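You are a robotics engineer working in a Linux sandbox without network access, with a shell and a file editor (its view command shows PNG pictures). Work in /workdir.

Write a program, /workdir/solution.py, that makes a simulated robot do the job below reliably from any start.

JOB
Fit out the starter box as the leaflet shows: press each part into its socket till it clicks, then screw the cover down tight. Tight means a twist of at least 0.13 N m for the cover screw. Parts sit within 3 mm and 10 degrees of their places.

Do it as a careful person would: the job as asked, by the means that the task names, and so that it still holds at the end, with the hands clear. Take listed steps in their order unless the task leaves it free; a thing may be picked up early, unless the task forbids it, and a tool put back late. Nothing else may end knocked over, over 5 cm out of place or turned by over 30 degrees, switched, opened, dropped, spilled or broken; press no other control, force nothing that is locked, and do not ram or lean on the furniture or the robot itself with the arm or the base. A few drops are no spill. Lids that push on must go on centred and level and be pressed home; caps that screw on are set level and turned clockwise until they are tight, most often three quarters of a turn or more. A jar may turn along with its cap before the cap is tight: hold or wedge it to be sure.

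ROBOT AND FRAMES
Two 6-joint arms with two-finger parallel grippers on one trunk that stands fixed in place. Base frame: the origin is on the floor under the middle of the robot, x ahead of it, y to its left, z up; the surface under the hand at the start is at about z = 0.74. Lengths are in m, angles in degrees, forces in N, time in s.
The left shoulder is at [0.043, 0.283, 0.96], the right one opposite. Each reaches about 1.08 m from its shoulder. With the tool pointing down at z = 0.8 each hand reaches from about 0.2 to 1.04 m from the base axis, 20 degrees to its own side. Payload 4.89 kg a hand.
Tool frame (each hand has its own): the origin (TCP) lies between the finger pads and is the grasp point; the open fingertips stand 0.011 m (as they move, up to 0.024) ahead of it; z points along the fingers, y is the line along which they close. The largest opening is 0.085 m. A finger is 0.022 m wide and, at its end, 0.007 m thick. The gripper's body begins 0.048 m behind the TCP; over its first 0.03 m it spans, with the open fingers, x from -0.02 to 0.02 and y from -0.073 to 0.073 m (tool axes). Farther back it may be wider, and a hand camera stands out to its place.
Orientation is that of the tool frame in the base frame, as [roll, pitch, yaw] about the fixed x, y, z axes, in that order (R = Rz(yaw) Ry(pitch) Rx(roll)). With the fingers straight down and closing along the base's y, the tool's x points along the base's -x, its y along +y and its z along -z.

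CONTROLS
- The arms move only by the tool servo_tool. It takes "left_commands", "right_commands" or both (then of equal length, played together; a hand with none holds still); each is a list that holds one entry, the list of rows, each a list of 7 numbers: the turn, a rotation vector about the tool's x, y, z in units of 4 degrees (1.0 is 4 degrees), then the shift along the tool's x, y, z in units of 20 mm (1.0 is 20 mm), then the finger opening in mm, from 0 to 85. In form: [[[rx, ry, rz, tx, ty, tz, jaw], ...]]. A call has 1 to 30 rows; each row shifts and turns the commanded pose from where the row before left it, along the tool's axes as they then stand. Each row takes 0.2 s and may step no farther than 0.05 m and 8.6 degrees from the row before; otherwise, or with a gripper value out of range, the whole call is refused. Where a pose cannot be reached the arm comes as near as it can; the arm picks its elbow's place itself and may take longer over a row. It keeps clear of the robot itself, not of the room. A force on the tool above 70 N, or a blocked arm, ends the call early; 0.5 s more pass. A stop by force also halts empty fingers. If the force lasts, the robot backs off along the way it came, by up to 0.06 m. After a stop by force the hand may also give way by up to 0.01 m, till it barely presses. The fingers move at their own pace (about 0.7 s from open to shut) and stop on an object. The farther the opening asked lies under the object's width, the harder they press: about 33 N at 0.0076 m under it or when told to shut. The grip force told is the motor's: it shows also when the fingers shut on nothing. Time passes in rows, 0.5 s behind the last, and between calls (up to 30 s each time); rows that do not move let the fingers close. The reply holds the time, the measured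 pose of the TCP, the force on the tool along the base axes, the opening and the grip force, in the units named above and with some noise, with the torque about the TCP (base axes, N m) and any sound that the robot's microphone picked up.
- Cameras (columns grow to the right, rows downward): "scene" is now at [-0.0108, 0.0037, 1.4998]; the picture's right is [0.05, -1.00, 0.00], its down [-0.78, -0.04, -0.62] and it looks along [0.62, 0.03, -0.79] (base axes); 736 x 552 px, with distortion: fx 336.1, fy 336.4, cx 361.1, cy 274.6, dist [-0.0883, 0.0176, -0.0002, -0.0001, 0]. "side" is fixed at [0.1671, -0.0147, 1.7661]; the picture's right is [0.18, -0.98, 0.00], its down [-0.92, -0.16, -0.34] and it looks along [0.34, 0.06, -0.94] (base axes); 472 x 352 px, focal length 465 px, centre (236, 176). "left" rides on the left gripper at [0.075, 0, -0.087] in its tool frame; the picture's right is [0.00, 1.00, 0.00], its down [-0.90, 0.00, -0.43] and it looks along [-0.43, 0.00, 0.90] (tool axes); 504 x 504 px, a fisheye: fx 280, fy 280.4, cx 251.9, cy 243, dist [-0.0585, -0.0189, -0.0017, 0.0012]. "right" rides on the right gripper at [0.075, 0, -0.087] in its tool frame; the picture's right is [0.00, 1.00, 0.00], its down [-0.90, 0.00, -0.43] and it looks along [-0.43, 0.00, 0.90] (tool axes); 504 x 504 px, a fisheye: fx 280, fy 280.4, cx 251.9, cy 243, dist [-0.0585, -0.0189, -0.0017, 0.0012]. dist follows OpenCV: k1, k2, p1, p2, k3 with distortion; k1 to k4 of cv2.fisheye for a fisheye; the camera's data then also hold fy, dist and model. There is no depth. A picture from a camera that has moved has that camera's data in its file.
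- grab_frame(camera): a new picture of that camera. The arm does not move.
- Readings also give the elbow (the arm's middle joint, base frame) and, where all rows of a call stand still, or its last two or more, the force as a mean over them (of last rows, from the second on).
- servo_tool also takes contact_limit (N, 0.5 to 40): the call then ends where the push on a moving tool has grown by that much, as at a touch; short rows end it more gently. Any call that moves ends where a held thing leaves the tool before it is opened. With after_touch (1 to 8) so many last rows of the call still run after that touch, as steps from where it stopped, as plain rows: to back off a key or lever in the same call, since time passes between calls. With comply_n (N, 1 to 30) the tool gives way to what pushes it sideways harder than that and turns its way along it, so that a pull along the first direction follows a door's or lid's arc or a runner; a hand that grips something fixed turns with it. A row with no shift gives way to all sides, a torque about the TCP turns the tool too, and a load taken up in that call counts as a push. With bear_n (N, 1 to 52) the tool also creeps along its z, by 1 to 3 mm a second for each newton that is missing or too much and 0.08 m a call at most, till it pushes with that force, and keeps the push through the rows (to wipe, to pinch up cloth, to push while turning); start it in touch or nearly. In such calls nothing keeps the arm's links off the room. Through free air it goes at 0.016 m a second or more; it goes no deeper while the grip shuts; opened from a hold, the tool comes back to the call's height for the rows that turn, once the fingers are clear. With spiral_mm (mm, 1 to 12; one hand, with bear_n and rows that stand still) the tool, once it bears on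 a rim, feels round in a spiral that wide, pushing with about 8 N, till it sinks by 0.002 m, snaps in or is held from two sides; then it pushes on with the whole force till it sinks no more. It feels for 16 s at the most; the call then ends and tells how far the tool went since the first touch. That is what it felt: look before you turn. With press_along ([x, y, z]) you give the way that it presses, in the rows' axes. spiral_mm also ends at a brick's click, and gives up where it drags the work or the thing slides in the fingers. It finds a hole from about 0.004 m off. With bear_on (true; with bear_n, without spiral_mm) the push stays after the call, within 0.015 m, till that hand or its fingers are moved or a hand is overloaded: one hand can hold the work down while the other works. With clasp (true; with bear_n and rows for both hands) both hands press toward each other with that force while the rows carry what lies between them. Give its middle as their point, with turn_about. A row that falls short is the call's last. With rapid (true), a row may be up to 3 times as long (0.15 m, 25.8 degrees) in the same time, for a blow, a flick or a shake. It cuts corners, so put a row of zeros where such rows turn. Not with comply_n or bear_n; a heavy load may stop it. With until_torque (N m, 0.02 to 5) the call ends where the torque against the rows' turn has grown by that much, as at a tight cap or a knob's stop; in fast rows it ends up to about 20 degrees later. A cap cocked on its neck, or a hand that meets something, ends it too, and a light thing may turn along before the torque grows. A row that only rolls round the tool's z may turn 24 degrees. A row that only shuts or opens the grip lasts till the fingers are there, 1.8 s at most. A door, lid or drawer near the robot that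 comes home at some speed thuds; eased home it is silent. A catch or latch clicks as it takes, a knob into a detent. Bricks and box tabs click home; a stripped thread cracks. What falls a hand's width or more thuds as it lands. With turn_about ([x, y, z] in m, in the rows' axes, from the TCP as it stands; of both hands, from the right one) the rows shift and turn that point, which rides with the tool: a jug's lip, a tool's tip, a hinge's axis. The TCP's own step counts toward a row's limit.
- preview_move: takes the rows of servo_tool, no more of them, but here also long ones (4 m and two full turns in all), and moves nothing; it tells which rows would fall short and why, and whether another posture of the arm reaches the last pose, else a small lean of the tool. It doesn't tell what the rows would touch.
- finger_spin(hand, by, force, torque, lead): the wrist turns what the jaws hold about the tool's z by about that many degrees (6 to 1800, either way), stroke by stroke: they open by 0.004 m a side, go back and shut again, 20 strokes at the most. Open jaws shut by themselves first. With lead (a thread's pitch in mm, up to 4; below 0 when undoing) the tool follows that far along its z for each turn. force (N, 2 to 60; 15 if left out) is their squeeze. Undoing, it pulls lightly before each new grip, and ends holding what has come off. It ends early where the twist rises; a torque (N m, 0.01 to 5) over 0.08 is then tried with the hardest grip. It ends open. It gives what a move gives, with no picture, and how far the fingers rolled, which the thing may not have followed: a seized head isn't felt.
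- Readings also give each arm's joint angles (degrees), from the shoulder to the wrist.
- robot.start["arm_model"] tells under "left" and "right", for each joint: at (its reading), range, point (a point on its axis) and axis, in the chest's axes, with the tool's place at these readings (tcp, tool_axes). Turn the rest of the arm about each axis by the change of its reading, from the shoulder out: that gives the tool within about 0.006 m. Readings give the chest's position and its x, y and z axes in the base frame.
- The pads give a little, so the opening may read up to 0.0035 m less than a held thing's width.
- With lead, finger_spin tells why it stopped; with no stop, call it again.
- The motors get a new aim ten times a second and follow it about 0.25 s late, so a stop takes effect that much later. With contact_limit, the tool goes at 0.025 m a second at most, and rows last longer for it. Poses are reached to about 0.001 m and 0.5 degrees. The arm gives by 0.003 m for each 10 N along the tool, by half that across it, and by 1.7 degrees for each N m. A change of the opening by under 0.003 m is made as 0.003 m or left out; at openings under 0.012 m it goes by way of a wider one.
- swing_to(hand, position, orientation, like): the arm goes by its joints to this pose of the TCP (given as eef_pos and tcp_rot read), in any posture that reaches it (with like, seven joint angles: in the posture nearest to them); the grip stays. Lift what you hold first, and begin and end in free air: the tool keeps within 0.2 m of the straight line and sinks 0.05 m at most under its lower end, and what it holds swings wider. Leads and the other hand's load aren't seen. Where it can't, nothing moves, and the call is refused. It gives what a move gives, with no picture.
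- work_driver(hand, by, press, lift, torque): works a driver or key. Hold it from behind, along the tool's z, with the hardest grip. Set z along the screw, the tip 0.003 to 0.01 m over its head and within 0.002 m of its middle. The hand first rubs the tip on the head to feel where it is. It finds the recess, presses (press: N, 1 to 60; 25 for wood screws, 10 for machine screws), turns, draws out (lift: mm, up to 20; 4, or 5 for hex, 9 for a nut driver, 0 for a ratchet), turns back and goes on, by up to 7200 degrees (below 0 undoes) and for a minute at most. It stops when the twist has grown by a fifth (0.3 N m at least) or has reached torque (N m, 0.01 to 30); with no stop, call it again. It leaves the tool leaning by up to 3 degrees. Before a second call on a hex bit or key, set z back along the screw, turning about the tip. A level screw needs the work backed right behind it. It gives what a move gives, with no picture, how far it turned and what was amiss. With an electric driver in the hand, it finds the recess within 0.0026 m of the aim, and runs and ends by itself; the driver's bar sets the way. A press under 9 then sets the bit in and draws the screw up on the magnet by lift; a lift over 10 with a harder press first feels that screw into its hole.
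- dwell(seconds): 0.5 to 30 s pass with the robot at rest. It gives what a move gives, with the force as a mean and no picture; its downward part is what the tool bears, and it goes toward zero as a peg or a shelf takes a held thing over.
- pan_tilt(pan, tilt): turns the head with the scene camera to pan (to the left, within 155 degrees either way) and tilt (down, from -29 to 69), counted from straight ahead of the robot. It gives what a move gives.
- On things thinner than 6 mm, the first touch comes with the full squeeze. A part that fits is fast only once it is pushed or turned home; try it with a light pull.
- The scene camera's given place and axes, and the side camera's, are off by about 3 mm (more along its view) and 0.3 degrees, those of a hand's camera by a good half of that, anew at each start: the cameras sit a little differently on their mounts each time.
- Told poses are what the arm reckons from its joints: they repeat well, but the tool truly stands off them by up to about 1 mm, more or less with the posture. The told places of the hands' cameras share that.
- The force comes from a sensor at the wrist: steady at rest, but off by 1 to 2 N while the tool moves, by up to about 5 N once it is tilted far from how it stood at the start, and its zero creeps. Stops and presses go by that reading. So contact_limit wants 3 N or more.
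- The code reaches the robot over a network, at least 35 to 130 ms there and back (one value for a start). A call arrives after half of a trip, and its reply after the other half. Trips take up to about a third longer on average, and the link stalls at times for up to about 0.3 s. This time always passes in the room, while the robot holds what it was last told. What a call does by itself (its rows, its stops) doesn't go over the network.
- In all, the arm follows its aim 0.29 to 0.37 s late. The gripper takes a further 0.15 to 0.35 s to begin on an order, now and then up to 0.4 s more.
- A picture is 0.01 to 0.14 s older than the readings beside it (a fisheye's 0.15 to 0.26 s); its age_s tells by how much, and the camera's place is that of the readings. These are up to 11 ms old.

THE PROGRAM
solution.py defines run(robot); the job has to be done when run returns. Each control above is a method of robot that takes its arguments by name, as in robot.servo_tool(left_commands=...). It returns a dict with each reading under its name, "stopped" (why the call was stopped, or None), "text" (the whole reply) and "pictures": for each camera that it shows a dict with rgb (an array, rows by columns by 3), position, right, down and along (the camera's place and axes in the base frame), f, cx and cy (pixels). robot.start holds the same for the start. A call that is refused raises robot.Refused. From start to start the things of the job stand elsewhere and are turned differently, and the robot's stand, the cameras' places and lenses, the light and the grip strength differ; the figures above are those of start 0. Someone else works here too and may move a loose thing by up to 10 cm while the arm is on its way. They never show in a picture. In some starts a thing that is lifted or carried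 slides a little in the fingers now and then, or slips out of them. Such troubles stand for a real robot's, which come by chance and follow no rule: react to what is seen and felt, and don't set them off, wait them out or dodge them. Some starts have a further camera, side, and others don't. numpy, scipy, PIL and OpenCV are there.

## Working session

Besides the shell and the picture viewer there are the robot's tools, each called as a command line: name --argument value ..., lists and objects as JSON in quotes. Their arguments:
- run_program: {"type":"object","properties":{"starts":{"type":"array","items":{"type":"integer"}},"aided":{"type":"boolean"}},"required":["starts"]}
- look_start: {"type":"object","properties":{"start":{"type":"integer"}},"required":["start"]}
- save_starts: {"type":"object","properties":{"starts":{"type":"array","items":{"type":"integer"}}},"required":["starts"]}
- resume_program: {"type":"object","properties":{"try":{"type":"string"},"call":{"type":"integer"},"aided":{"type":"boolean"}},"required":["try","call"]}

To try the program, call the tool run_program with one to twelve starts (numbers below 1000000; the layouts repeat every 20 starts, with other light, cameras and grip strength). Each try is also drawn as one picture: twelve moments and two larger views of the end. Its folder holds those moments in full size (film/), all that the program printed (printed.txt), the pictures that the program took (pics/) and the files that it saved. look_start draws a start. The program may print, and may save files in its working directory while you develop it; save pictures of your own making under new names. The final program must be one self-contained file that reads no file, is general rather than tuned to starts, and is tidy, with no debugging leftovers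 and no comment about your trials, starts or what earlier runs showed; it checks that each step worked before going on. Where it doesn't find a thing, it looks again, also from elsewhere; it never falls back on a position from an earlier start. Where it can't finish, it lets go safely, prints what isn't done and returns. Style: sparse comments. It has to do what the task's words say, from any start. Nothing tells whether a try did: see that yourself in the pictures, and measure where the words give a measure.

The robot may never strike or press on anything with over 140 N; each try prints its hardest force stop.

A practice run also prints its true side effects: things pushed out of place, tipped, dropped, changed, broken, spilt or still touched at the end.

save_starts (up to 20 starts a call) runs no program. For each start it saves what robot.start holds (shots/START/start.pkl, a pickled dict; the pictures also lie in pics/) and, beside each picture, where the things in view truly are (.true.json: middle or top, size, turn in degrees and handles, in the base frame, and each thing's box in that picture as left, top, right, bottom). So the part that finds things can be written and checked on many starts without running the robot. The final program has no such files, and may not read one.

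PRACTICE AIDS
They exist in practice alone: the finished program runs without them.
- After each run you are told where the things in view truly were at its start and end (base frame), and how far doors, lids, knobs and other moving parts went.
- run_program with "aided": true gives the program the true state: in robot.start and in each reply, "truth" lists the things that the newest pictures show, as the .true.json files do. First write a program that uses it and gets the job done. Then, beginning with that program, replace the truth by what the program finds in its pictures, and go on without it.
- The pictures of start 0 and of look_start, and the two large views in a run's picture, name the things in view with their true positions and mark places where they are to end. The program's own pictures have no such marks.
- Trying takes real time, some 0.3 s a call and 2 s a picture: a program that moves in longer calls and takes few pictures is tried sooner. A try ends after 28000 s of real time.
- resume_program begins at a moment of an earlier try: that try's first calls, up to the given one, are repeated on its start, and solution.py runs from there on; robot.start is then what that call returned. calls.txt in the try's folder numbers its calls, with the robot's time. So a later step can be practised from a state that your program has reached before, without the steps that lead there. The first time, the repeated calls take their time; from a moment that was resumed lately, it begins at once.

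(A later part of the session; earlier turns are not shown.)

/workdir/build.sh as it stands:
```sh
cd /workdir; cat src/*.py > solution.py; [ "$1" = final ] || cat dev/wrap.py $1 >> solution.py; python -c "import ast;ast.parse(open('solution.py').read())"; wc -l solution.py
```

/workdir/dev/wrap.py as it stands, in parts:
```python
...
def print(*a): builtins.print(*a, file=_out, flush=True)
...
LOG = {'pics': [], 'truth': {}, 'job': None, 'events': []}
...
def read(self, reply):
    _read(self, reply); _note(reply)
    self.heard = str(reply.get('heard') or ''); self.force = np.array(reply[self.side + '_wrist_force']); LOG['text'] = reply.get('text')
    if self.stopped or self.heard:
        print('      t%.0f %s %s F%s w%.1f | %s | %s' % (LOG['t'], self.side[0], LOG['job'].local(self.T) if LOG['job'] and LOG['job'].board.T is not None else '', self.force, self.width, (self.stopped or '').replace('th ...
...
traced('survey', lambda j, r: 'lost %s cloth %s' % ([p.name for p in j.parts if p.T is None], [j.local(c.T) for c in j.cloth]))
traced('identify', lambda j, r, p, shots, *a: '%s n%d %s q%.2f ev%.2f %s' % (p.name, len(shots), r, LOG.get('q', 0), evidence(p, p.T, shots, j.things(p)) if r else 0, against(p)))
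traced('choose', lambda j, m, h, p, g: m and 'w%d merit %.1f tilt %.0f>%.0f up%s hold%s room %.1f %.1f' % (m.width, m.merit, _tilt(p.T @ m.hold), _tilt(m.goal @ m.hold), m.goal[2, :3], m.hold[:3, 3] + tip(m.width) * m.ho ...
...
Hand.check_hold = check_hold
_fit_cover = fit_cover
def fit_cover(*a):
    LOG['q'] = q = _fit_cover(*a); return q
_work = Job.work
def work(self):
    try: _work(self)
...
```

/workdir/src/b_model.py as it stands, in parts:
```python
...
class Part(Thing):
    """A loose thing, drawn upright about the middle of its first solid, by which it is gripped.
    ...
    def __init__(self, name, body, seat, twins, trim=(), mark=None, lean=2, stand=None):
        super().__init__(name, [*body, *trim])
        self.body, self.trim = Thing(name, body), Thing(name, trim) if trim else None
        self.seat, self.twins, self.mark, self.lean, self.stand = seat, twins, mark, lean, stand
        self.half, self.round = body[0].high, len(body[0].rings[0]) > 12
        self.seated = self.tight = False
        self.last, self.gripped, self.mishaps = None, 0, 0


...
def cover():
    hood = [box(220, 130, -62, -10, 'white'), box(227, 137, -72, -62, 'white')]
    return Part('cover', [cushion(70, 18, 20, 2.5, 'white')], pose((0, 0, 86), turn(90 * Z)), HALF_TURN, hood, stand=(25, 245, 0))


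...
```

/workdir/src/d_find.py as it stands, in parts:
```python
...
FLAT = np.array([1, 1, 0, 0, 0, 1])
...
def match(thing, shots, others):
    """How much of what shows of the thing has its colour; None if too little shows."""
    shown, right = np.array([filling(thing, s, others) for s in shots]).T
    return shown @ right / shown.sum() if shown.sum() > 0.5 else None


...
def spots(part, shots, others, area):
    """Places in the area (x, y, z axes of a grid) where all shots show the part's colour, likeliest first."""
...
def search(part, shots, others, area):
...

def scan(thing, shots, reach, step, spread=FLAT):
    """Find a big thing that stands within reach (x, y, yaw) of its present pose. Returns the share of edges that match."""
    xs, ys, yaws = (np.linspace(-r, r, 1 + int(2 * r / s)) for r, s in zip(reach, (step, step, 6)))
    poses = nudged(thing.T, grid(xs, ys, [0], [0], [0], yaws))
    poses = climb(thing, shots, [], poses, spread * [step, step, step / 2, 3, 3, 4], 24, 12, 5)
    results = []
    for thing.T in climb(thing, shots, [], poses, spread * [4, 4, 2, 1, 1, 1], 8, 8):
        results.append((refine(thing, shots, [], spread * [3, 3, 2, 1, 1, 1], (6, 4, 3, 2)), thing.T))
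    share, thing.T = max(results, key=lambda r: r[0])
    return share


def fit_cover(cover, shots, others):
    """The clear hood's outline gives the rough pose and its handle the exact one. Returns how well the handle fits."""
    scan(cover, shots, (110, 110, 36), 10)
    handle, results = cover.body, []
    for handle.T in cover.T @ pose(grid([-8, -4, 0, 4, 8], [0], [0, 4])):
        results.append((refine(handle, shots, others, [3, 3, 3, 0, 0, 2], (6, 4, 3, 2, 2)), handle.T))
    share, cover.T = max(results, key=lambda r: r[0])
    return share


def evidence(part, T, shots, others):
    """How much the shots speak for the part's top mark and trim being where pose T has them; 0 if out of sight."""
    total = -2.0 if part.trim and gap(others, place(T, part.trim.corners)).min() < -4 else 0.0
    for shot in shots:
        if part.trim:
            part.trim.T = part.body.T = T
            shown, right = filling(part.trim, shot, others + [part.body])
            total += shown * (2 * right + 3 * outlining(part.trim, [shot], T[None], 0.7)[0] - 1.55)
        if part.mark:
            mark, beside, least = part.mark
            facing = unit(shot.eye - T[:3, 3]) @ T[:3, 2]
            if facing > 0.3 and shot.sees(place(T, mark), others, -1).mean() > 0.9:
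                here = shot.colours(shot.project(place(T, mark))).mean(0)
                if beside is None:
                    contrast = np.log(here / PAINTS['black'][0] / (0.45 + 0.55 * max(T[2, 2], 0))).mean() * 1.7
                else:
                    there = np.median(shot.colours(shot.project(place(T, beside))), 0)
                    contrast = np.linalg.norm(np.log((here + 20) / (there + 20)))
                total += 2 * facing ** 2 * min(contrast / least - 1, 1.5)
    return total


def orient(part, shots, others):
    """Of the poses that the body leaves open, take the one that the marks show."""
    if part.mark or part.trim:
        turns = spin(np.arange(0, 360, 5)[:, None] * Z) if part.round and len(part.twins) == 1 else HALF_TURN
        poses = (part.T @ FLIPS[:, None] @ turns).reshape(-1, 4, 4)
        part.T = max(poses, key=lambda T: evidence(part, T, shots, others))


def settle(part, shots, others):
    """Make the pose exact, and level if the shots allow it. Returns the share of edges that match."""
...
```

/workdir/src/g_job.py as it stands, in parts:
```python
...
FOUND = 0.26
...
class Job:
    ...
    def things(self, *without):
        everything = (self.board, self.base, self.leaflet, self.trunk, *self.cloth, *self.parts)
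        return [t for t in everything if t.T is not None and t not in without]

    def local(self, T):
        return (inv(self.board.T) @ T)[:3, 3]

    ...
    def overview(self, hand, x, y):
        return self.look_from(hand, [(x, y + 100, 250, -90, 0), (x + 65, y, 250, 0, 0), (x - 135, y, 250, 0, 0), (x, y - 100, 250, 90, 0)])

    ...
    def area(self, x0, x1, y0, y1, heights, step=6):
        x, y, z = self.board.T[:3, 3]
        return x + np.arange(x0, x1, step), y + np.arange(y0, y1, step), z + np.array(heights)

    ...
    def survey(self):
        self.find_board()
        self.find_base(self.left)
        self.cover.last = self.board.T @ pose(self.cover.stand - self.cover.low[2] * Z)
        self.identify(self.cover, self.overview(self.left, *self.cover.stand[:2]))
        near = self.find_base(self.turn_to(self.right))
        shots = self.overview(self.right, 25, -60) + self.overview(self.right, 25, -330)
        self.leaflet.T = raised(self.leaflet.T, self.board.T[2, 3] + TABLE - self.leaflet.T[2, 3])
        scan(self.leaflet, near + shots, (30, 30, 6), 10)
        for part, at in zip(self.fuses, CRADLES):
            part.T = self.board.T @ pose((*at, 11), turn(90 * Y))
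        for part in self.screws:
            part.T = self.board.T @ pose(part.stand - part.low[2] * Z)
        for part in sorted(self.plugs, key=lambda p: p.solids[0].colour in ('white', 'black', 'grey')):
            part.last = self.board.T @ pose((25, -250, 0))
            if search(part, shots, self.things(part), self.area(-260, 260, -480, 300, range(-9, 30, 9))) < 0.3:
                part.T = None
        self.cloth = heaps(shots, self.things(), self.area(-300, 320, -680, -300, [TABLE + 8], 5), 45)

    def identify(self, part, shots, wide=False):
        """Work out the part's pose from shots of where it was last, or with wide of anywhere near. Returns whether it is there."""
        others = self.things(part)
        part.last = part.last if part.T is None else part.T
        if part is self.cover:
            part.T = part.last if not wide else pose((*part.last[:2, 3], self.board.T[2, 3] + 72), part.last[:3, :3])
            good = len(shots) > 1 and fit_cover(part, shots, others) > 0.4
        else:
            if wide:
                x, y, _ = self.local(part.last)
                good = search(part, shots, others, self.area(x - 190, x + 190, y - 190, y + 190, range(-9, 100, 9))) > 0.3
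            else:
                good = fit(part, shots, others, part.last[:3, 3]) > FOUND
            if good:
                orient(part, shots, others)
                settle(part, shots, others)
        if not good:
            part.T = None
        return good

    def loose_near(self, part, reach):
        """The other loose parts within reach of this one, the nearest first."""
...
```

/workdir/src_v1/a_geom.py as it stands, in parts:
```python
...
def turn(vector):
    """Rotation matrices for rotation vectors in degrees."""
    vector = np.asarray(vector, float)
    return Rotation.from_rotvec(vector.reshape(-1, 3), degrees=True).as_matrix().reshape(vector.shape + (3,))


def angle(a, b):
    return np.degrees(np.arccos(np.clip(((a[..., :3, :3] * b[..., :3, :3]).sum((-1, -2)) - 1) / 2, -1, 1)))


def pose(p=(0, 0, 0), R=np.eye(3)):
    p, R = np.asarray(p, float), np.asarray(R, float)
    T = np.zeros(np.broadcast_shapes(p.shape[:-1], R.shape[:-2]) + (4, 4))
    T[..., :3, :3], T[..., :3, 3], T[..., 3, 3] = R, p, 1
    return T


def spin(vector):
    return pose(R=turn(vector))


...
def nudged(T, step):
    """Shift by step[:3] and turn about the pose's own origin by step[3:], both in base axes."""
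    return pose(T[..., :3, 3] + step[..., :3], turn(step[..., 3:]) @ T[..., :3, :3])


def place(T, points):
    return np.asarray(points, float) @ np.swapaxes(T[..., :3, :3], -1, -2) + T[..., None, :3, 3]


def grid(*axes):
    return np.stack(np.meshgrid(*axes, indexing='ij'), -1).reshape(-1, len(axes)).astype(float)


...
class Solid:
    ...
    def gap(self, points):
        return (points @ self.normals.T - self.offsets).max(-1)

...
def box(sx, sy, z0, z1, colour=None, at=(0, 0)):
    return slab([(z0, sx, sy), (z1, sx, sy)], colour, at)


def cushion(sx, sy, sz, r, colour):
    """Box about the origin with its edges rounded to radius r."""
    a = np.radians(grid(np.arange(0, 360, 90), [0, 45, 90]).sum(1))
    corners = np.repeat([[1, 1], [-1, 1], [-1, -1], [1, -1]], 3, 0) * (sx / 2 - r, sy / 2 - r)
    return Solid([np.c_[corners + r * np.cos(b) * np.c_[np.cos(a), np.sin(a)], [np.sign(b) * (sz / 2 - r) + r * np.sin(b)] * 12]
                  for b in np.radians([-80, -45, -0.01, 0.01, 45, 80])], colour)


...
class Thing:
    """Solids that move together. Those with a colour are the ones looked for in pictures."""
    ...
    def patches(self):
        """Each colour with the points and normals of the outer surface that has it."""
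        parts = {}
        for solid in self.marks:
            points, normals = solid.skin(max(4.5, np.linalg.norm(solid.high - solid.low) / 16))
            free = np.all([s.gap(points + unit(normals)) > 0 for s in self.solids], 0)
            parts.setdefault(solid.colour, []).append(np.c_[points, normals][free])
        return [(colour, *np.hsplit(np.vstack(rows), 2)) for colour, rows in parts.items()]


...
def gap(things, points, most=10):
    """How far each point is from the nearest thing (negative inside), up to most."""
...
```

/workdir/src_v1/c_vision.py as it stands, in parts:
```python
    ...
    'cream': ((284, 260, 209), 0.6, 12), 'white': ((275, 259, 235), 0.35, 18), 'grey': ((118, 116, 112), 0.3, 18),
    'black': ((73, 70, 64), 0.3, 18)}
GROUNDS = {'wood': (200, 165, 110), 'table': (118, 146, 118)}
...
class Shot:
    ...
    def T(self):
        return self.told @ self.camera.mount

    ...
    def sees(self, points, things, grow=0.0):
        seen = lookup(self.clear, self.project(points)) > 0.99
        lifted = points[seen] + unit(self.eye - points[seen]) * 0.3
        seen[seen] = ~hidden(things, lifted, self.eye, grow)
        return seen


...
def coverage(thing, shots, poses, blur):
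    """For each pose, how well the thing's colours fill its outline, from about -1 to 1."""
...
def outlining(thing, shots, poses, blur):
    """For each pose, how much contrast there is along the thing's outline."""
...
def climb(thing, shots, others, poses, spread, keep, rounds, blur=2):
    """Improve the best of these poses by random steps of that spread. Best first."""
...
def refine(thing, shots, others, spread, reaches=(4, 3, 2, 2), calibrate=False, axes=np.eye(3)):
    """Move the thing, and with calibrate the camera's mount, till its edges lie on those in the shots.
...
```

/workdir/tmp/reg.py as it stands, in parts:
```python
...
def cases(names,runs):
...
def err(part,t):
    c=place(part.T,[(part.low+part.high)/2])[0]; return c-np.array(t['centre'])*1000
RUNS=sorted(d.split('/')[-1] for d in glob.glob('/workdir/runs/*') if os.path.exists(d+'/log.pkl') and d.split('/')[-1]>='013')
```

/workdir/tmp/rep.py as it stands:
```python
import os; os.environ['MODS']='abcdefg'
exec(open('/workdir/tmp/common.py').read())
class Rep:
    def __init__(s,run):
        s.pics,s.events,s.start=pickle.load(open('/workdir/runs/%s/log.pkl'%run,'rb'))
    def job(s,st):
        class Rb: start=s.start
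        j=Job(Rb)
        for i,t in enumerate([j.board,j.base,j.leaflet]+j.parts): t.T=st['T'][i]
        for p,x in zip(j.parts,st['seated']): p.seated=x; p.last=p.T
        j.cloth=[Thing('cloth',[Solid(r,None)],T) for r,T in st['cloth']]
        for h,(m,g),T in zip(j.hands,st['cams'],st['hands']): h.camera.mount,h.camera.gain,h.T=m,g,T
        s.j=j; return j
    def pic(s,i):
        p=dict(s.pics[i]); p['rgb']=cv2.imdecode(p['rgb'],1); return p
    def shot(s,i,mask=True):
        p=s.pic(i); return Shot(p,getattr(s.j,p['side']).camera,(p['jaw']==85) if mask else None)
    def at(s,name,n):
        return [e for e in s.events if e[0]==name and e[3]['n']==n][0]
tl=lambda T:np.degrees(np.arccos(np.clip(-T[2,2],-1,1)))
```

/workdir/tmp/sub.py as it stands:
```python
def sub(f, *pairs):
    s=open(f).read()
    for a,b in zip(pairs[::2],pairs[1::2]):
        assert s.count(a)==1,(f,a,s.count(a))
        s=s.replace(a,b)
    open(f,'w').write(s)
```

```bash
cd /workdir && cat > tmp/e1.py <<'E'
exec(open('tmp/sub.py').read())
sub('src/c_vision.py',"""    'black': ((73, 70, 64), 0.3, 18)}""","""    'black': ((73, 70, 64), 0.3, 18), 'zinc': ((230, 228, 220), 0.4, 10)}""")
sub('src/b_model.py',"""    hood = [box(220, 130, -62, -10, 'white'), box(227, 137, -72, -62, 'white')]
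    return Part('cover', [cushion(70, 18, 20, 2.5, 'white')],""","""    hood = [box(220, 130, -62, -10), box(227, 137, -72, -62)]
    return Part('cover', [cushion(70, 18, 20, 2.5, 'zinc')],""",
"Thing(name, trim) if trim else None","Thing(name, trim) if trim and trim[0].colour else None")
s=open('src/d_find.py').read()
a=s.index('def fit_cover'); b=s.index('def evidence')
open('src/d_find.py','w').write(s[:a]+s[b:])
sub('src/d_find.py',"""        part.T = max(poses, key=lambda T: evidence(part, T, shots, others))
""","""        part.T = max(poses, key=lambda T: evidence(part, T, shots, others))
    elif part.stand:
        part.T = max(part.T @ spin(np.arange(0, 360, 90)[:, None] * X), key=lambda T: T[2, 2])
""")
sub('src/g_job.py',"""        if part is self.cover:
            part.T = part.last if not wide else pose((*part.last[:2, 3], self.board.T[2, 3] + 72), part.last[:3, :3])
            good = len(shots) > 1 and fit_cover(part, shots, others) > 0.4
        else:
            if wide:
                x, y, _ = self.local(part.last)
                good = search(part, shots, others, self.area(x - 190, x + 190, y - 190, y + 190, range(-9, 100, 9))) > 0.3
            else:
                good = fit(part, shots, others, part.last[:3, 3]) > FOUND
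            if good:
                orient(part, shots, others)
                settle(part, shots, others)
        if not good:
            part.T = None
        return good
""","""        if wide:
            x, y, _ = self.local(part.last)
            heights = np.arange(-9, 100, 9) + (45 if part is self.cover else 0)
            good = search(part, shots, others, self.area(x - 190, x + 190, y - 190, y + 190, heights)) > 0.3
        else:
            good = fit(part, shots, others, part.last[:3, 3]) > FOUND
        if good:
            orient(part, shots, others)
            settle(part, shots, others)
        else:
            part.T = None
        return good
""","self.overview(self.left, *self.cover.stand[:2]))","self.overview(self.left, *self.cover.stand[:2]), wide=True)")
sub('dev/wrap.py',"""_fit_cover = fit_cover
def fit_cover(*a):
    LOG['q'] = q = _fit_cover(*a); return q
""","")
E
python tmp/e1.py && cat > tmp/t23.py <<'E'
exec(open('/workdir/tmp/reg.py').read())
_fit=fit; Q=[]
def fit(*a):
    q=_fit(*a); Q.append(q); return q
half=int(sys.argv[1])
for run,n,r,j,part,shots,t,wide,l in cases(sys.argv[2].split(','),RUNS[half::2]):
    if part.name=='cover':
        first=n<12; wide=wide or first
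        if wide: part.last=pose(np.mean([s.eye for s in shots],0))
    elif wide: part.last=pose(np.array(t['centre'])*1000+(30,40,0))
    t0=time.time(); Q.clear(); g=j.identify(part,shots,wide)
    print(run,n,part.name,'wide' if wide else '    ',g,np.round(Q,2),(err(part,t).round(1),'tilt %.0f/%s'%(np.degrees(np.arccos(part.T[2,2])),t.get('tilt')), 'yaw %.1f/%s'%(np.degrees(np.arctan2(part.T[1,0],part.T[0,0]))%180,t.get('yaw',t.get('turn')))) if g else '','%.0fs'%(time.time()-t0),'| was',re.search(r'(True|False) q\S+',l).group(0),flush=True)
E
cat tmp/both.sh; (OMP_NUM_THREADS=1 python tmp/t23.py 0 cover > tmp/o1 2>&1 & OMP_NUM_THREADS=1 python tmp/t23.py 1 cover > tmp/o2 2>&1; wait); cat tmp/o1 tmp/o2 | cut -c1-200
```

```text
export OMP_NUM_THREADS=1 OPENBLAS_NUM_THREADS=1; python $1 0 1 2 3 4 5 6 7 8 9 > tmp/o1 2>&1 & python $1 10 11 12 13 14 15 16 17 18 19 >tmp/o2 2>&1; wait; cat tmp/o1 tmp/o2
python -c "
import cv2,numpy as np
cv2.imwrite('tmp/a.png',np.vstack([cv2.imread('tmp/g0.png'),cv2.imread('tmp/g10.png')]))"
013_start0 8 cover wide True [0.35 0.64] (array([-0.3, -0.3, -0.8]), 'tilt 0/0', 'yaw 5.5/5.0') 2s | was True q0.00
013_start0 165 cover      True [0.64] (array([-0.2, -0. , -0.8]), 'tilt 0/0', 'yaw 5.6/5.0') 2s | was True q0.76
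013_start0 170 cover      True [0.35] (array([ 7.2,  2. , 18.3]), 'tilt 0/0', 'yaw 5.6/5.0') 2s | was True q0.76
013_start0 175 cover      True [0.6] (array([-0.3, -0.2, -0.7]), 'tilt 0/0', 'yaw 5.6/5.0') 2s | was True q0.76
013_start0 180 cover      True [0.6] (array([-0.2, -0.1, -0.8]), 'tilt 0/0', 'yaw 5.7/5.0') 2s | was True q0.76
013_start0 185 cover      True [0.44] (array([ 0.8,  1.1, 18.7]), 'tilt 0/0', 'yaw 5.6/5.0') 2s | was True q0.76
013_start0 190 cover      True [0.41] (array([ 0.4,  1.3, 18.5]), 'tilt 0/0', 'yaw 5.8/5.0') 2s | was True q0.76
/workdir/tmp/t23.py:12: RuntimeWarning: invalid value encountered in arccos
  print(run,n,part.name,'wide' if wide else '    ',g,np.round(Q,2),(err(part,t).round(1),'tilt %.0f/%s'%(np.degrees(np.arccos(part.T[2,2])),t.get('tilt')), 'yaw %.1f/%s'%(np.degrees(np.arctan2(part.T[
013_start0 195 cover      True [0.43] (array([ 1.1,  0.6, 19. ]), 'tilt nan/0', 'yaw 5.6/5.0') 2s | was True q0.76
013_start0 200 cover      True [0.62] (array([-0.2, -0.1, -0.8]), 'tilt 0/0', 'yaw 5.6/5.0') 2s | was True q0.76
013_start0 205 cover      True [0.63] (array([-0.3,  0. , -0.8]), 'tilt 0/0', 'yaw 5.4/5.0') 2s | was True q0.76
013_start2 8 cover wide True [0.69] (array([ 0.3,  0.7, -0.7]), 'tilt 0/0', 'yaw 0.1/0.0') 1s | was True q0.00
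013_start2 153 cover      True [0.66] (array([ 0.3,  0.5, -0.7]), 'tilt 0/0', 'yaw 180.0/0.0') 2s | was True q0.69
014_start4 8 cover wide True [0.7] (array([ 0.1,  1.6, -1. ]), 'tilt 3/0', 'yaw 179.9/0.0') 1s | was True q0.59
014_start4 141 cover      True [0.65] (array([ 0.1,  0.1, -0.6]), 'tilt 0/0', 'yaw 0.1/0.0') 2s | was True q0.67
014_start4 146 cover      True [0.68] (array([-0.1,  0. , -0.3]), 'tilt 0/0', 'yaw 89.5/-90.0') 2s | was False q0.33
014_start4 150 cover wide True [0.06 0.54] (array([-226.3,  -11.6,    6.8]), 'tilt 36/0', 'yaw 24.1/-90.0') 2s | was True q0.64
014_start4 154 cover      True [0.69] (array([ 0. ,  0.1, -0.4]), 'tilt 0/0', 'yaw 89.6/-90.0') 2s | was True q0.72
014_start6 8 cover wide True [0.64] (array([-0.4, -0.4, -1.3]), 'tilt nan/0', 'yaw 0.1/0.0') 1s | was True q0.58
014_start6 141 cover      True [0.61] (array([-0.3, -0.3, -1. ]), 'tilt 0/0', 'yaw 0.2/0.0') 2s | was True q0.65
014_start6 146 cover      True [0.3] (array([-3.5, -0.7, 17.6]), 'tilt 8/0', 'yaw 90.1/-90.0') 2s | was True q0.69
014_start8 8 cover wide True [0.44 0.36 0.33 0.32 0.42 0.3  0.37 0.44 0.3  0.36 0.27 0.32 0.39 0.68] (array([-0.3,  0.5, -1.4]), 'tilt 0/0', 'yaw 0.1/0.0') 12s | was True q0.60
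014_start8 136 cover      True [0.61] (array([-0.6,  0.2, -0.9]), 'tilt 0/0', 'yaw 0.0/0.0') 2s | was True q0.65
014_start8 141 cover      True [0.64] (array([-0.7,  0.3, -0.1]), 'tilt 0/0', 'yaw 90.6/90.0') 2s | was False q0.25
014_start8 145 cover wide True [0.3  0.13 0.25 0.26 0.2  0.57] (array([-0.3,  0.4, -0.4]), 'tilt 0/0', 'yaw 90.3/90.0') 7s | was False q0.27
014_start8 149 cover wide True [0.62] (array([-0.7,  0.4, -0.2]), 'tilt 0/0', 'yaw 90.8/90.0') 1s | was False q0.33
014_start8 153 cover wide True [0.36 0.31 0.35 0.17 0.31 0.54] (array([ -61.5, -145.5,   43.3]), 'tilt 54/0', 'yaw 66.7/90.0') 5s | was False q0.27
014_start8 156 cover wide True [0.44 0.38 0.51] (array([-63.8, -17.3, -60.6]), 'tilt 19/0', 'yaw 90.2/90.0') 2s | was False q0.39
014_start8 158 cover wide True [0.21 0.04 0.   0.18 0.34 0.   0.02 0.   0.   0.   0.   0.   0.18 0.14 0.   0.21] (array([  36.2, -465.3,  -31.2]), 'tilt 41/0', 'yaw 19.5/90.0') 7s | was False q0.00
014_start8 162 cover wide True [0.2  0.18 0.05 0.22 0.28 0.28 0.19 0.4  0.25 0.24 0.23 0.2  0.07 0.34 0.31 0.28] (array([-68.4,  65.1, -57.3]), 'tilt 10/0', 'yaw 90.3/90.0') 13s | was True q0.58
014_start8 165 cover wide True [0.22 0.27 0.23 0.27 0.35 0.37 0.26 0.08 0.27 0.22 0.3  0.   0.18 0.35 0.31 0.06] (array([250.6,  93.7,  53.9]), 'tilt 42/0', 'yaw 82.5/90.0') 12s | was False q0.00
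014_start8 169 cover wide True [0.6] (array([-0.8,  0.3, -0.4]), 'tilt nan/0', 'yaw 90.7/90.0') 1s | was False q0.35
014_start8 173 cover wide True [0.17 0.04 0.4  0.41 0.17 0.12 0.44 0.16 0.02 0.01 0.7 ] (array([ -27.2, -154.1,   37.4]), 'tilt 55/0', 'yaw 65.3/90.0') 9s | was False q0.23
014_start8 176 cover wide True [0.4  0.14 0.39 0.   0.12 0.34 0.08 0.47 0.16 0.23 0.32 0.38 0.31 0.22 0.49 0.31] (array([-63.8,  -9.9, -60.2]), 'tilt 18/0', 'yaw 90.3/90.0') 12s | was True q0.63
014_start8 180 cover      True [0.64] (array([-0.6,  0.5, -0.2]), 'tilt 0/0', 'yaw 90.6/90.0') 2s | was False q0.40
014_start8 184 cover wide True [0.24 0.22 0.32 0.17 0.29 0.21 0.29 0.54] (array([-0.3,  0.5, -0.3]), 'tilt 0/0', 'yaw 90.6/90.0') 9s | was False q0.31
014_start8 188 cover wide True [0.56] (array([ -7.3,  20.2, -14.1]), 'tilt 13/0', 'yaw 88.5/90.0') 1s | was True q0.46
014_start8 192 cover      True [0.63] (array([-0.5,  0.1, -0. ]), 'tilt 0/0', 'yaw 90.6/90.0') 2s | was True q0.71
013_start1 8 cover wide True [0.37 0.42 0.17 0.29 0.27 0.27 0.3  0.38 0.42 0.23 0.33 0.43 0.26 0.15 0.58] (array([ 0.2,  1. , -1.9]), 'tilt 0/0', 'yaw 0.3/0.0') 13s | was True q0.00
013_start1 155 cover      True [0.55] (array([-0. ,  0.7, -1.7]), 'tilt 0/0', 'yaw 0.2/0.0') 2s | was True q0.71
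013_start3 8 cover wide True [0.61] (array([-0.1,  0.3, -1.5]), 'tilt 0/0', 'yaw 179.8/0.0') 1s | was True q0.00
013_start3 153 cover      True [0.65] (array([-0.3,  0.5, -1.2]), 'tilt 0/0', 'yaw 179.7/0.0') 2s | was True q0.77
014_start5 8 cover wide True [0.65] (array([ 0.1,  2.1, -1.6]), 'tilt 3/0', 'yaw 0.1/0.0') 1s | was True q0.58
014_start5 128 cover      True [0.63] (array([-0. ,  0.6, -1.4]), 'tilt 0/0', 'yaw 180.0/0.0') 2s | was True q0.65
014_start5 133 cover      True [0.63] (array([-0.6,  0. ,  0.1]), 'tilt 0/0', 'yaw 89.9/90.0') 2s | was True q0.70
014_start7 8 cover wide True [0.52] (array([ 0.2,  0.4, -0.8]), 'tilt 0/0', 'yaw 0.4/0.0') 1s | was True q0.59
/workdir/tmp/t23.py:12: RuntimeWarning: invalid value encountered in arccos
  print(run,n,part.name,'wide' if wide else '    ',g,np.round(Q,2),(err(part,t).round(1),'tilt %.0f/%s'%(np.degrees(np.arccos(part.T[2,2])),t.get('tilt')), 'yaw %.1f/%s'%(np.degrees(np.arctan2(part.T[
014_start7 189 cover      True [0.6] (array([ 0.5,  0.4, -0.7]), 'tilt nan/0', 'yaw 0.2/0.0') 2s | was True q0.66
014_start7 194 cover      True [0.64] (array([-0.2,  0.5, -0.5]), 'tilt 0/0', 'yaw 90.0/90.0') 2s | was True q0.69
014_start9 8 cover wide True [0.43 0.64] (array([ 0.6,  0.6, -0.9]), 'tilt nan/0', 'yaw 179.9/0.0') 2s | was True q0.58
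014_start9 147 cover      True [0.65] (array([ 0.4,  0.7, -0.8]), 'tilt 0/0', 'yaw 179.9/0.0') 2s | was True q0.69
014_start9 152 cover      True [0.64] (array([-0.7, -0.8, -0.8]), 'tilt 0/0', 'yaw 89.7/-90.0') 2s | was True q0.68
```

```bash
cd /workdir && cat > tmp/t24.py <<'E'
exec(open('/workdir/tmp/reg.py').read())
half=int(sys.argv[1])
hood=Thing('hood',[box(220, 130, -62, -10,'white'), box(227, 137, -72, -62,'white')])
YAWS=turn(np.arange(0,180,10)[:,None]*Z)
for run,n,r,j,part,shots,t,wide,l in cases(['cover'],RUNS[half::2]):
    if run=='013_start0' and n>171: continue
    others=j.things(part); c=np.array(t['centre'])*1000
    x,y,_=j.local(pose(c)); t0=time.time(); out=[]
    handle=part.body
    for near in spots(part,shots,others,j.area(x-160,x+220,y-220,y+160,range(50,130,9))):
        best=[]
        for handle.T in climb(handle,shots,others,pose(near+grid([0],[0],[-16,-8,0,8,16])[:,None],YAWS).reshape(-1,4,4),np.array([6,6,6,2,2,6]),4,10):
            s=refine(handle,shots,others,[3,3,3,2,2,3],(6,4,3,2,2)); best.append((s,handle.T))
        s,part.T=max(best,key=lambda r:r[0]); hood.T=handle.T=part.T
        h=refine(hood,shots,others,[1,1,1,2,1,1],(4,3,2))
        out.append((s,match(handle,shots,others) or 0,h,np.linalg.norm(err(part,t)),gap([j.board,j.leaflet],place(part.T,part.corners),60).min(),np.degrees(np.arccos(min(1,part.T[2,2])))))
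    out=np.array(sorted(out,reverse=True)).reshape(-1,6)
    print(run,n,len(shots),'%.0fs'%(time.time()-t0),'TRUE',out[out[:,3]<5][:1,[0,1,2,4]],'FALSE',' '.join(str(o.round(2)) for o in out[out[:,3]>=5][:2]),flush=True)
E
(OMP_NUM_THREADS=1 python tmp/t24.py 0 > tmp/o1 2>&1 & OMP_NUM_THREADS=1 python tmp/t24.py 1 > tmp/o2 2>&1; wait); cat tmp/o1 tmp/o2 | sed 's/  */ /g' | cut -c1-200
```

```text
013_start0 8 4 6s TRUE [[ 0.59 0.94 0.61 -1.24]] FALSE [ 0.38 0.87 0.05 102.88 -8.41 2.1 ] [ 0.37 0.92 0.36 16.7 15.5 1.11]
013_start0 165 4 7s TRUE [] FALSE [ 0.52 0.59 0.09 117.41 52.14 1.03] [ 0.44 0.4 0.11 164.83 -12.42 10.16]
013_start0 170 4 7s TRUE [] FALSE [ 0.52 0.52 0.13 151.35 -11.07 8.13] [ 0.42 0.84 0.2 19.76 16.07 1.66]
013_start2 8 4 7s TRUE [[ 0.64 0.95 0.57 -2.45]] FALSE [ 0.48 0.87 0.09 110.32 -11.19 4.43] [ 0.45 0.86 0.11 109.33 -13.51 3.76]
013_start2 153 4 7s TRUE [] FALSE [ 0.5 0.6 0.33 141.24 -13.07 7.57] [ 0.5 0.42 0.12 124.46 30.44 2.3 ]
014_start4 8 4 6s TRUE [[ 0.71 0.96 0.59 -1.74]] FALSE [ 0.5 0.89 0.11 108.85 -8.02 1.84] [ 0.48 0.91 0.13 105.02 -5.74 0.9 ]
014_start4 141 4 7s TRUE [] FALSE [ 0.52 0.63 0.13 148.41 -10.48 8.64] [ 0.51 0.55 0.14 146.45 38.35 1.28]
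014_start4 146 4 8s TRUE [[0.72 0.9 0.58 6.11]] FALSE [ 0.62 0.86 0.13 166.17 28.44 8.88] [ 0.51 0.9 0.16 245.39 -39.6 6.06]
014_start4 150 4 8s TRUE [[0.64 0.96 0.58 6.73]] FALSE [ 0.45 0.74 0.15 129.75 -14.53 1.75] [ 0.4 0.56 0.16 234. -23.66 6.39]
014_start4 154 4 8s TRUE [] FALSE [ 0.63 0.88 0.12 167.66 30.21 6.83] [ 0.54 0.93 0.17 241.93 -31.32 9.61]
014_start6 8 4 6s TRUE [[ 0.58 0.94 0.57 -1.3 ]] FALSE [ 0.52 0.78 0.11 119.43 -13.34 5.8 ] [ 0.48 0.77 0.09 119.89 -11.2 6.18]
014_start6 141 4 8s TRUE [] FALSE [ 0.59 0.7 0.28 148.34 -8.09 2.8 ] [ 0.46 0.62 0.16 111.13 40.24 0.11]
014_start6 146 4 8s TRUE [] FALSE [ 0.48 0.66 0.06 215.67 -31.31 3.65] [ 0.4 0.94 0.12 216.22 -32.25 5.93]
014_start8 8 4 6s TRUE [[ 0.6 0.95 0.6 -2.82]] FALSE [ 0.51 0.92 0.11 102.91 -6.1 1.19] [ 0.47 0.93 0.1 103.48 -6.75 0.81]
014_start8 136 4 7s TRUE [] FALSE [ 0.51 0.62 0.21 203.37 -39.96 9.01] [ 0.44 0.53 0.11 131.03 -2.73 0.5 ]
014_start8 141 4 8s TRUE [] FALSE [ 0.51 0.59 0.19 249.5 -35.17 4.97] [ 0.5 0.69 0.08 188.05 1.64 3.06]
014_start8 145 4 8s TRUE [[0.6 0.89 0.56 7.01]] FALSE [ 0.44 0.72 0.01 127.54 -13.1 1.17] [ 0.43 0.7 0.02 128.23 -13.18 1.06]
014_start8 149 4 8s TRUE [[0.65 0.85 0.56 6.73]] FALSE [ 0.49 0.74 0.12 112.2 -10.69 6.14] [ 0.4 0.74 0.05 116.19 -7.42 7.93]
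014_start8 153 4 6s TRUE [] FALSE [ 0.62 0.97 0.21 52.69 -7.68 3.8 ] [ 0.53 0.74 0.07 158.38 39.15 4.45]
014_start8 156 3 6s TRUE [] FALSE [ 0.52 0.73 0.09 113.24 -6.39 15.42] [ 0.49 0.84 0.1 130.7 -12.84 5.91]
014_start8 158 2 3s TRUE [] FALSE [ 0.59 0.67 0.02 126.29 -2.92 1.06] [ 0.59 0.51 0.03 194.72 40.19 0.35]
014_start8 162 4 7s TRUE [] FALSE [ 0.51 0.73 0.07 116.74 -10.41 1.41] [ 0.49 0.64 0.09 109.96 -6.41 2.85]
014_start8 165 3 6s TRUE [] FALSE [ 0.5 0.6 0.02 126.03 -4.38 2.28] [ 0.44 0.69 0.29 225.67 -57.4 1.87]
014_start8 169 4 7s TRUE [[0.63 0.86 0.56 5.56]] FALSE [ 0.51 0.76 0.11 116.65 -12.33 3.34] [ 0.43 0.75 0.06 115.31 -14.07 7.63]
014_start8 173 4 6s TRUE [] FALSE [ 0.5 0.88 0.3 55.98 -12.66 1.83] [ 0.5 0.75 0.06 155.44 42.74 0.89]
014_start8 176 3 5s TRUE [] FALSE [ 0.61 0.79 0.04 103.78 -12. 9.21] [ 0.51 0.75 0.01 127.18 -14.13 10.14]
014_start8 180 4 7s TRUE [] FALSE [ 0.6 0.88 0.09 172.24 39.9 3.01] [ 0.49 0.68 0.09 193.55 -0.79 1.7 ]
014_start8 184 4 8s TRUE [[0.58 0.89 0.45 5.02]] FALSE [ 0.47 0.75 0.02 139.97 -8.38 2.83] [ 0.44 0.69 0.02 129.37 -14.49 2.12]
014_start8 188 4 8s TRUE [[0.63 0.87 0.42 4.99]] FALSE [ 0.52 0.77 0.13 111.4 -11.49 6.23] [ 0.49 0.8 0.07 105.53 -14.2 5.79]
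014_start8 192 4 8s TRUE [] FALSE [ 0.44 0.61 0.09 211.59 -43.34 4.65] [ 0.43 0.63 0.17 258.56 -43.42 0.76]
013_start1 8 4 6s TRUE [[ 0.59 0.95 0.58 -2.91]] FALSE [ 0.48 0.91 0.15 105.44 -8.51 2.52] [ 0.48 0.91 0.11 104.97 -11.21 3.23]
013_start1 155 4 7s TRUE [] FALSE [ 0.56 0.71 0.13 198.35 -8.76 4.28] [ 0.42 0.48 0.1 128.18 7.97 1.28]
013_start3 8 4 6s TRUE [[ 0.61 0.94 0.54 -2.76]] FALSE [ 0.53 0.8 0.12 121.91 -14.23 2.83] [ 0.49 0.89 0.1 108.88 -8.65 3.2 ]
013_start3 153 4 7s TRUE [[ 0.69 0.88 0.56 -2.32]] FALSE [ 0.49 0.39 0.07 167.66 -53.2 6.02] [ 0.48 0.48 0.18 96.16 52.61 4.99]
014_start5 8 4 6s TRUE [[ 0.64 0.95 0.39 -5. ]] FALSE [ 0.49 0.92 0.09 104.76 -7.13 2.47] [ 0.45 0.9 0.09 104.63 -7.96 2.65]
014_start5 128 4 7s TRUE [[ 0.67 0.9 0.41 -4.99]] FALSE [ 0.49 0.5 0.17 110.77 20. 5.5 ] [ 0.49 0.56 0.12 112.23 22.47 0.68]
014_start5 133 4 8s TRUE [[0.7 0.8 0.59 7.05]] FALSE [ 0.54 0.58 0.11 159.16 45.18 0.94] [ 0.5 0.61 0.11 240.43 -40.68 6.07]
014_start7 8 4 6s TRUE [[ 0.59 0.77 0.48 -1.22]] FALSE [ 0.48 0.75 0.09 103.77 -8.28 0.62] [ 0.47 0.77 0.11 105.86 -8.26 1.06]
014_start7 189 4 8s TRUE [[ 0.66 0.81 0.55 -2.85]] FALSE [ 0.53 0.49 0.36 143.21 -13.01 9.76] [ 0.36 0.63 0.2 102.86 -13.6 6.58]
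014_start7 194 4 8s TRUE [[0.7 0.85 0.58 6.91]] FALSE [ 0.62 0.89 0.09 176.67 8.49 7.19] [ 0.53 0.88 0.15 216.19 -21.77 5.23]
014_start9 8 4 6s TRUE [] FALSE [ 0.46 0.83 0.09 109.18 -13.55 3.9 ] [ 0.44 0.9 0.07 105.41 -7.92 2.11]
014_start9 147 4 7s TRUE [] FALSE [ 0.52 0.68 0.14 263.55 -40.41 5.74] [ 0.5 0.63 0.38 142.24 -13.96 7.72]
014_start9 152 4 8s TRUE [] FALSE [0.51 0.84 0.31 5.85 5.9 1.31] [ 0.46 0.74 0.11 184.51 -10.96 8.09]
```

```bash
cd /workdir && cat > tmp/t25.py <<'E'
exec(open('/workdir/tmp/reg.py').read())
half=int(sys.argv[1])
whole=Thing('hood',[cushion(70, 18, 20, 2.5, 'zinc'),box(220, 130, -62, -10,'white'), box(227, 137, -72, -62,'white')])
hood=Thing('hood',whole.solids[1:])
bar=Thing('bar',[box(70,18,-10,10,'zinc')])
rng=np.random.default_rng(half)
for run,n,r,j,part,shots,t,wide,l in cases(['cover'],RUNS[half::2]):
    if run=='013_start0' and n>171: continue
    others=j.things(part); c=np.array(t['centre'])*1000+31*Z
    T=pose(c,turn(t.get('yaw',t.get('turn'))*Z))
    vis=[s.sees(c[None],[])[0] for s in shots]
    if sum(vis)<2: continue
    t0=time.time()
    start=nudged(T,np.r_[rng.uniform(-60,60,2),0,0,0,rng.uniform(-25,25)]); start[2,3]=j.board.T[2,3]
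    poses=nudged(start,grid(np.arange(-100,101,8),np.arange(-100,101,8),[58,74,88],[0],[0],np.arange(-36,37,6)))
    out=[]
    F=np.hstack([np.array([coverage(bar,shots,P,2),outlining(bar,shots,P,3),outlining(hood,shots,P,4)]) for P in np.array_split(poses,20)])
    d=np.linalg.norm((poses-T)[:,:3,3],axis=1)+angle(poses,T)*1.5
    for w in ((1,2,2),(1,4,4),(1,4,0),(1,0,4),(0,1,1),(1,8,8),(1,4,10)):
        o=np.argsort(-(np.array(w)@F)); out.append(int(np.flatnonzero(d[o]<16)[0]))
    print(run,n,sum(vis),'z%.0f'%j.local(T)[2],'%.0fs'%(time.time()-t0),out,flush=True)
E
(OMP_NUM_THREADS=1 python tmp/t25.py 0 > tmp/o1 2>&1 & OMP_NUM_THREADS=1 python tmp/t25.py 1 > tmp/o2 2>&1; wait); cat tmp/o1 tmp/o2 | sed 's/  */ /g' | cut -c1-200
```

```text
013_start0 8 4 z72 4s [0, 0, 0, 0, 227, 0, 0]
013_start0 165 4 z72 4s [8, 6, 37, 0, 4, 5, 0]
013_start0 170 4 z72 4s [1, 1, 15, 0, 2, 2, 0]
013_start2 8 4 z72 4s [0, 0, 0, 0, 0, 0, 0]
013_start2 153 4 z72 4s [12, 11, 74, 0, 7, 9, 0]
014_start4 8 4 z72 4s [0, 0, 0, 0, 0, 0, 0]
014_start4 141 4 z72 4s [2, 4, 38, 0, 6, 4, 0]
014_start4 146 4 z86 4s [0, 0, 0, 0, 13, 1, 1]
014_start4 150 4 z86 4s [0, 0, 0, 0, 4, 0, 0]
014_start4 154 4 z86 4s [0, 0, 6, 0, 4, 1, 0]
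014_start6 8 4 z73 4s [0, 0, 0, 0, 28, 0, 0]
014_start6 141 4 z72 4s [10, 8, 51, 0, 4, 4, 1]
014_start6 146 4 z86 4s [0, 0, 3, 0, 40, 0, 0]
014_start8 8 4 z72 4s [0, 0, 3, 0, 103, 0, 0]
014_start8 136 4 z72 4s [8, 5, 36, 0, 3, 5, 0]
014_start8 141 4 z86 4s [0, 0, 360, 0, 0, 1, 0]
014_start8 145 4 z86 4s [0, 0, 0, 0, 1, 0, 0]
014_start8 149 4 z86 4s [1, 0, 2, 0, 0, 0, 0]
014_start8 156 2 z86 3s [1105, 1103, 2690, 196, 5399, 1201, 108]
014_start8 169 4 z86 4s [3, 0, 7, 0, 114, 0, 0]
014_start8 176 2 z86 3s [908, 994, 3032, 63, 5373, 1237, 73]
014_start8 180 4 z86 4s [0, 0, 44, 0, 23, 0, 0]
014_start8 184 4 z86 4s [0, 0, 0, 0, 0, 0, 0]
014_start8 188 4 z86 4s [34, 28, 81, 15, 25, 24, 12]
014_start8 192 4 z86 4s [0, 0, 137, 0, 0, 1, 0]
013_start1 8 4 z73 4s [0, 0, 0, 0, 0, 0, 0]
013_start1 155 4 z72 4s [2, 3, 45, 0, 13, 6, 0]
013_start3 8 4 z73 4s [0, 0, 0, 0, 0, 0, 0]
013_start3 153 4 z72 4s [6, 7, 43, 0, 19, 10, 1]
014_start5 8 4 z73 4s [0, 0, 0, 0, 0, 0, 0]
014_start5 128 4 z71 4s [2, 4, 24, 0, 10, 6, 0]
014_start5 133 4 z85 4s [0, 0, 2, 0, 0, 0, 0]
014_start7 8 4 z72 4s [0, 0, 0, 0, 18, 0, 0]
014_start7 189 4 z72 4s [0, 0, 0, 0, 1, 0, 0]
014_start7 194 4 z86 4s [0, 0, 3, 0, 0, 0, 0]
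014_start9 8 4 z72 4s [0, 0, 0, 0, 1683, 1, 0]
014_start9 147 4 z73 4s [3, 2, 44, 0, 0, 1, 0]
014_start9 152 4 z87 4s [0, 0, 0, 0, 82, 1, 0]
```

```bash
cd /workdir && cat > tmp/e1.py <<'E'
exec(open('tmp/sub.py').read())
sub('src/b_model.py',"[box(220, 130, -62, -10), box(227, 137, -72, -62)]","[box(220, 130, -62, -10, 'clear'), box(227, 137, -72, -62, 'clear')]",
"Thing(name, trim) if trim and trim[0].colour else None","Thing(name, trim) if trim else None")
sub('src/a_geom.py',"""        for solid in self.marks:
            points, normals""","""        for solid in (s for s in self.marks if s.colour != 'clear'):
            points, normals""")
sub('src/d_find.py',"""    elif part.stand:
        part.T = max(part.T @ spin(np.arange(0, 360, 90)[:, None] * X), key=lambda T: T[2, 2])
""","",
'''def scan(thing, shots, reach, step, spread=FLAT):''','''def scan(thing, shots, reach, step, spread=FLAT, rises=(0,)):''',
"grid(xs, ys, [0], [0], [0], yaws)","grid(xs, ys, rises, [0], [0], yaws)",
'''def evidence(''','''def fit_cover(cover, shots, others, reach):
    """The clear hood's outline gives the rough pose and its handle the exact one. Returns how well the worse of them fits."""
    outline = scan(cover, shots, reach, 8, np.ones(6), (-14, 0, 14, 28))
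    handle, results = cover.body, []
    for handle.T in cover.T @ pose(grid([-4, 0, 4], [0], [0, 3])):
        results.append((refine(handle, shots, others, [3, 3, 3, 0, 1, 2], (6, 4, 3, 2, 2)), handle.T))
    share, cover.T = max(results, key=lambda r: r[0])
    return min(outline, share)


def evidence(''')
sub('src/g_job.py',"""        if wide:
            x, y, _ = self.local(part.last)
            heights = np.arange(-9, 100, 9) + (45 if part is self.cover else 0)
            good = search(part, shots, others, self.area(x - 190, x + 190, y - 190, y + 190, heights)) > 0.3
        else:
            good = fit(part, shots, others, part.last[:3, 3]) > FOUND
        if good:
            orient(part, shots, others)
            settle(part, shots, others)
        else:
            part.T = None
        return good
""","""        x, y, _ = self.local(part.last)
        if len(shots) < 2:
            good = False
        elif part is self.cover:
            heading = np.degrees(np.arctan2(part.last[1, 0], part.last[0, 0]))
            part.T = self.board.T @ pose((x, y, -part.low[2]), self.board.T[:3, :3].T @ turn(heading * Z))
            good = fit_cover(part, shots, others, (104, 104, 90) if wide else (24, 24, 12)) > 0.4
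        else:
            if wide:
                good = search(part, shots, others, self.area(x - 190, x + 190, y - 190, y + 190, range(-9, 100, 9))) > 0.3
            else:
                good = fit(part, shots, others, part.last[:3, 3]) > FOUND
            if good:
                orient(part, shots, others)
                settle(part, shots, others)
        if not good:
            part.T = None
        return good
""")
sub('dev/wrap.py',"""_work = Job.work
""","""_fit_cover = fit_cover
def fit_cover(*a):
    LOG['q'] = q = _fit_cover(*a); return q
_work = Job.work
""","if r else 0, against","if r and p is not j.cover else 0, against")
sub('tmp/t23.py',"half=int","""_sc=scan
def scan(*a):
    q=_sc(*a); Q.append(q); return q
_fc=fit_cover
def fit_cover(*a):
    q=_fc(*a); Q.append(q); return q
half=int""","part.last=pose(np.mean([s.eye for s in shots],0))","part.last=pose(np.mean([s.eye for s in shots],0)); part.T=None","np.arccos(part.T[2,2])","np.arccos(min(1,part.T[2,2]))")
E
python tmp/e1.py;  (OMP_NUM_THREADS=1 python tmp/t23.py 0 cover > tmp/o1 2>&1 & OMP_NUM_THREADS=1 python tmp/t23.py 1 cover > tmp/o2 2>&1; wait); cat tmp/o1 tmp/o2 | sed 's/  */ /g;s/array//' | cut -c1-200
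```

```text
013_start0 8 cover wide True [0.56 0.56] (([-0.3, -0.1, -0.9]), 'tilt 1/0', 'yaw 5.3/5.0') 19s | was True q0.00
013_start0 165 cover False [0.32 0.32] 2s | was True q0.76
013_start0 170 cover True [0.41 0.41] (([-0.2, -0.8, -0.9]), 'tilt 1/0', 'yaw 5.5/5.0') 2s | was True q0.76
013_start0 175 cover False [0.38 0.38] 2s | was True q0.76
013_start0 180 cover False [0.33 0.27] 2s | was True q0.76
013_start0 185 cover False [0.35 0.35] 2s | was True q0.76
013_start0 190 cover False [0.36 0.36] 2s | was True q0.76
013_start0 195 cover False [0.35 0.29] 2s | was True q0.76
013_start0 200 cover True [0.56 0.56] (([-0.2, -0.1, -0.9]), 'tilt 0/0', 'yaw 5.7/5.0') 2s | was True q0.76
013_start0 205 cover True [0.54 0.54] (([-0.3, 0. , -0.8]), 'tilt 0/0', 'yaw 5.4/5.0') 2s | was True q0.76
013_start2 8 cover wide True [0.51 0.51] (([ 0.2, 0.9, -0.7]), 'tilt 1/0', 'yaw 0.1/0.0') 18s | was True q0.00
013_start2 153 cover False [0.31 0.31] 2s | was True q0.69
014_start4 8 cover wide True [0.53 0.53] (([ 0.1, -0.1, -0.9]), 'tilt 0/0', 'yaw 179.8/0.0') 18s | was True q0.59
014_start4 141 cover False [0.39 0.39] 2s | was True q0.67
014_start4 146 cover False [0.35 0.35] 2s | was False q0.33
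014_start4 150 cover wide True [0.58 0.58] (([-0.1, -0.2, -0.5]), 'tilt 0/0', 'yaw 90.0/-90.0') 18s | was True q0.64
014_start4 154 cover False [0.34 0.34] 2s | was True q0.72
014_start6 8 cover wide True [0.51 0.51] (([-0.4, -0.4, -1.2]), 'tilt 0/0', 'yaw 0.0/0.0') 18s | was True q0.58
014_start6 141 cover False [0.35 0.35] 2s | was True q0.65
014_start6 146 cover False [0.26 0.26] 2s | was True q0.69
014_start8 8 cover wide True [0.55 0.55] (([-0.3, 0.4, -1.4]), 'tilt 0/0', 'yaw 0.1/0.0') 17s | was True q0.60
014_start8 136 cover False [0.37 0.35] 2s | was True q0.65
014_start8 141 cover False [0.32 0.32] 2s | was False q0.25
014_start8 145 cover wide True [0.53 0.53] (([ 0. , 0.3, -0.4]), 'tilt 1/0', 'yaw 90.2/90.0') 17s | was False q0.27
014_start8 149 cover wide False [0.37 0.37] 17s | was False q0.33
014_start8 153 cover wide False [0.12 0.12] 17s | was False q0.27
014_start8 156 cover wide False [0.19 0.19] 13s | was False q0.39
014_start8 158 cover wide False [0.06 0. ] 9s | was False q0.00
014_start8 162 cover wide False [0.12 0.12] 18s | was True q0.58
014_start8 165 cover wide False [0.21 0. ] 13s | was False q0.00
014_start8 169 cover wide False [0.33 0.29] 17s | was False q0.35
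014_start8 173 cover wide False [0.11 0.11] 17s | was False q0.23
014_start8 176 cover wide False [0.22 0.22] 13s | was True q0.63
014_start8 180 cover False [0.32 0.29] 2s | was False q0.40
014_start8 184 cover wide True [0.51 0.51] (([-0.1, 0.4, -0.3]), 'tilt 0/0', 'yaw 90.6/90.0') 17s | was False q0.31
014_start8 188 cover wide False [0.21 0.21] 17s | was True q0.46
014_start8 192 cover False [0.33 0.33] 2s | was True q0.71
013_start1 8 cover wide True [0.52 0.52] (([ 0. , 1.3, -1.9]), 'tilt 1/0', 'yaw 0.3/0.0') 19s | was True q0.00
013_start1 155 cover False [0.34 0.34] 2s | was True q0.71
013_start3 8 cover wide True [0.43 0.43] (([-0.2, -0.1, -1.5]), 'tilt 1/0', 'yaw 179.8/0.0') 17s | was True q0.00
013_start3 153 cover True [0.4 0.4] (([-0.4, -0.6, -1.2]), 'tilt 2/0', 'yaw 179.7/0.0') 2s | was True q0.77
014_start5 8 cover wide True [0.5 0.5] (([ 0.1, 0.7, -1.4]), 'tilt 1/0', 'yaw 0.0/0.0') 18s | was True q0.58
014_start5 128 cover True [0.42 0.42] (([-0.1, -0.4, -1.3]), 'tilt 2/0', 'yaw 0.0/0.0') 2s | was True q0.65
014_start5 133 cover True [0.41 0.41] (([ 0. , -0.2, 0.1]), 'tilt 1/0', 'yaw 89.8/90.0') 2s | was True q0.70
014_start7 8 cover wide True [0.48 0.48] (([ 0.1, 0.6, -0.7]), 'tilt 0/0', 'yaw 0.4/0.0') 18s | was True q0.59
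014_start7 189 cover True [0.49 0.49] (([ 0.5, 0.5, -0.6]), 'tilt 0/0', 'yaw 0.3/0.0') 2s | was True q0.66
014_start7 194 cover True [0.42 0.42] (([ 0.6, 0.5, -0.5]), 'tilt 1/0', 'yaw 89.9/90.0') 2s | was True q0.69
014_start9 8 cover wide True [0.5 0.5] (([ 0.6, 0.9, -0.9]), 'tilt 1/0', 'yaw 179.9/0.0') 18s | was True q0.58
014_start9 147 cover False [0.37 0.37] 2s | was True q0.69
014_start9 152 cover False [0.29 0.29] 2s | was True q0.68
```

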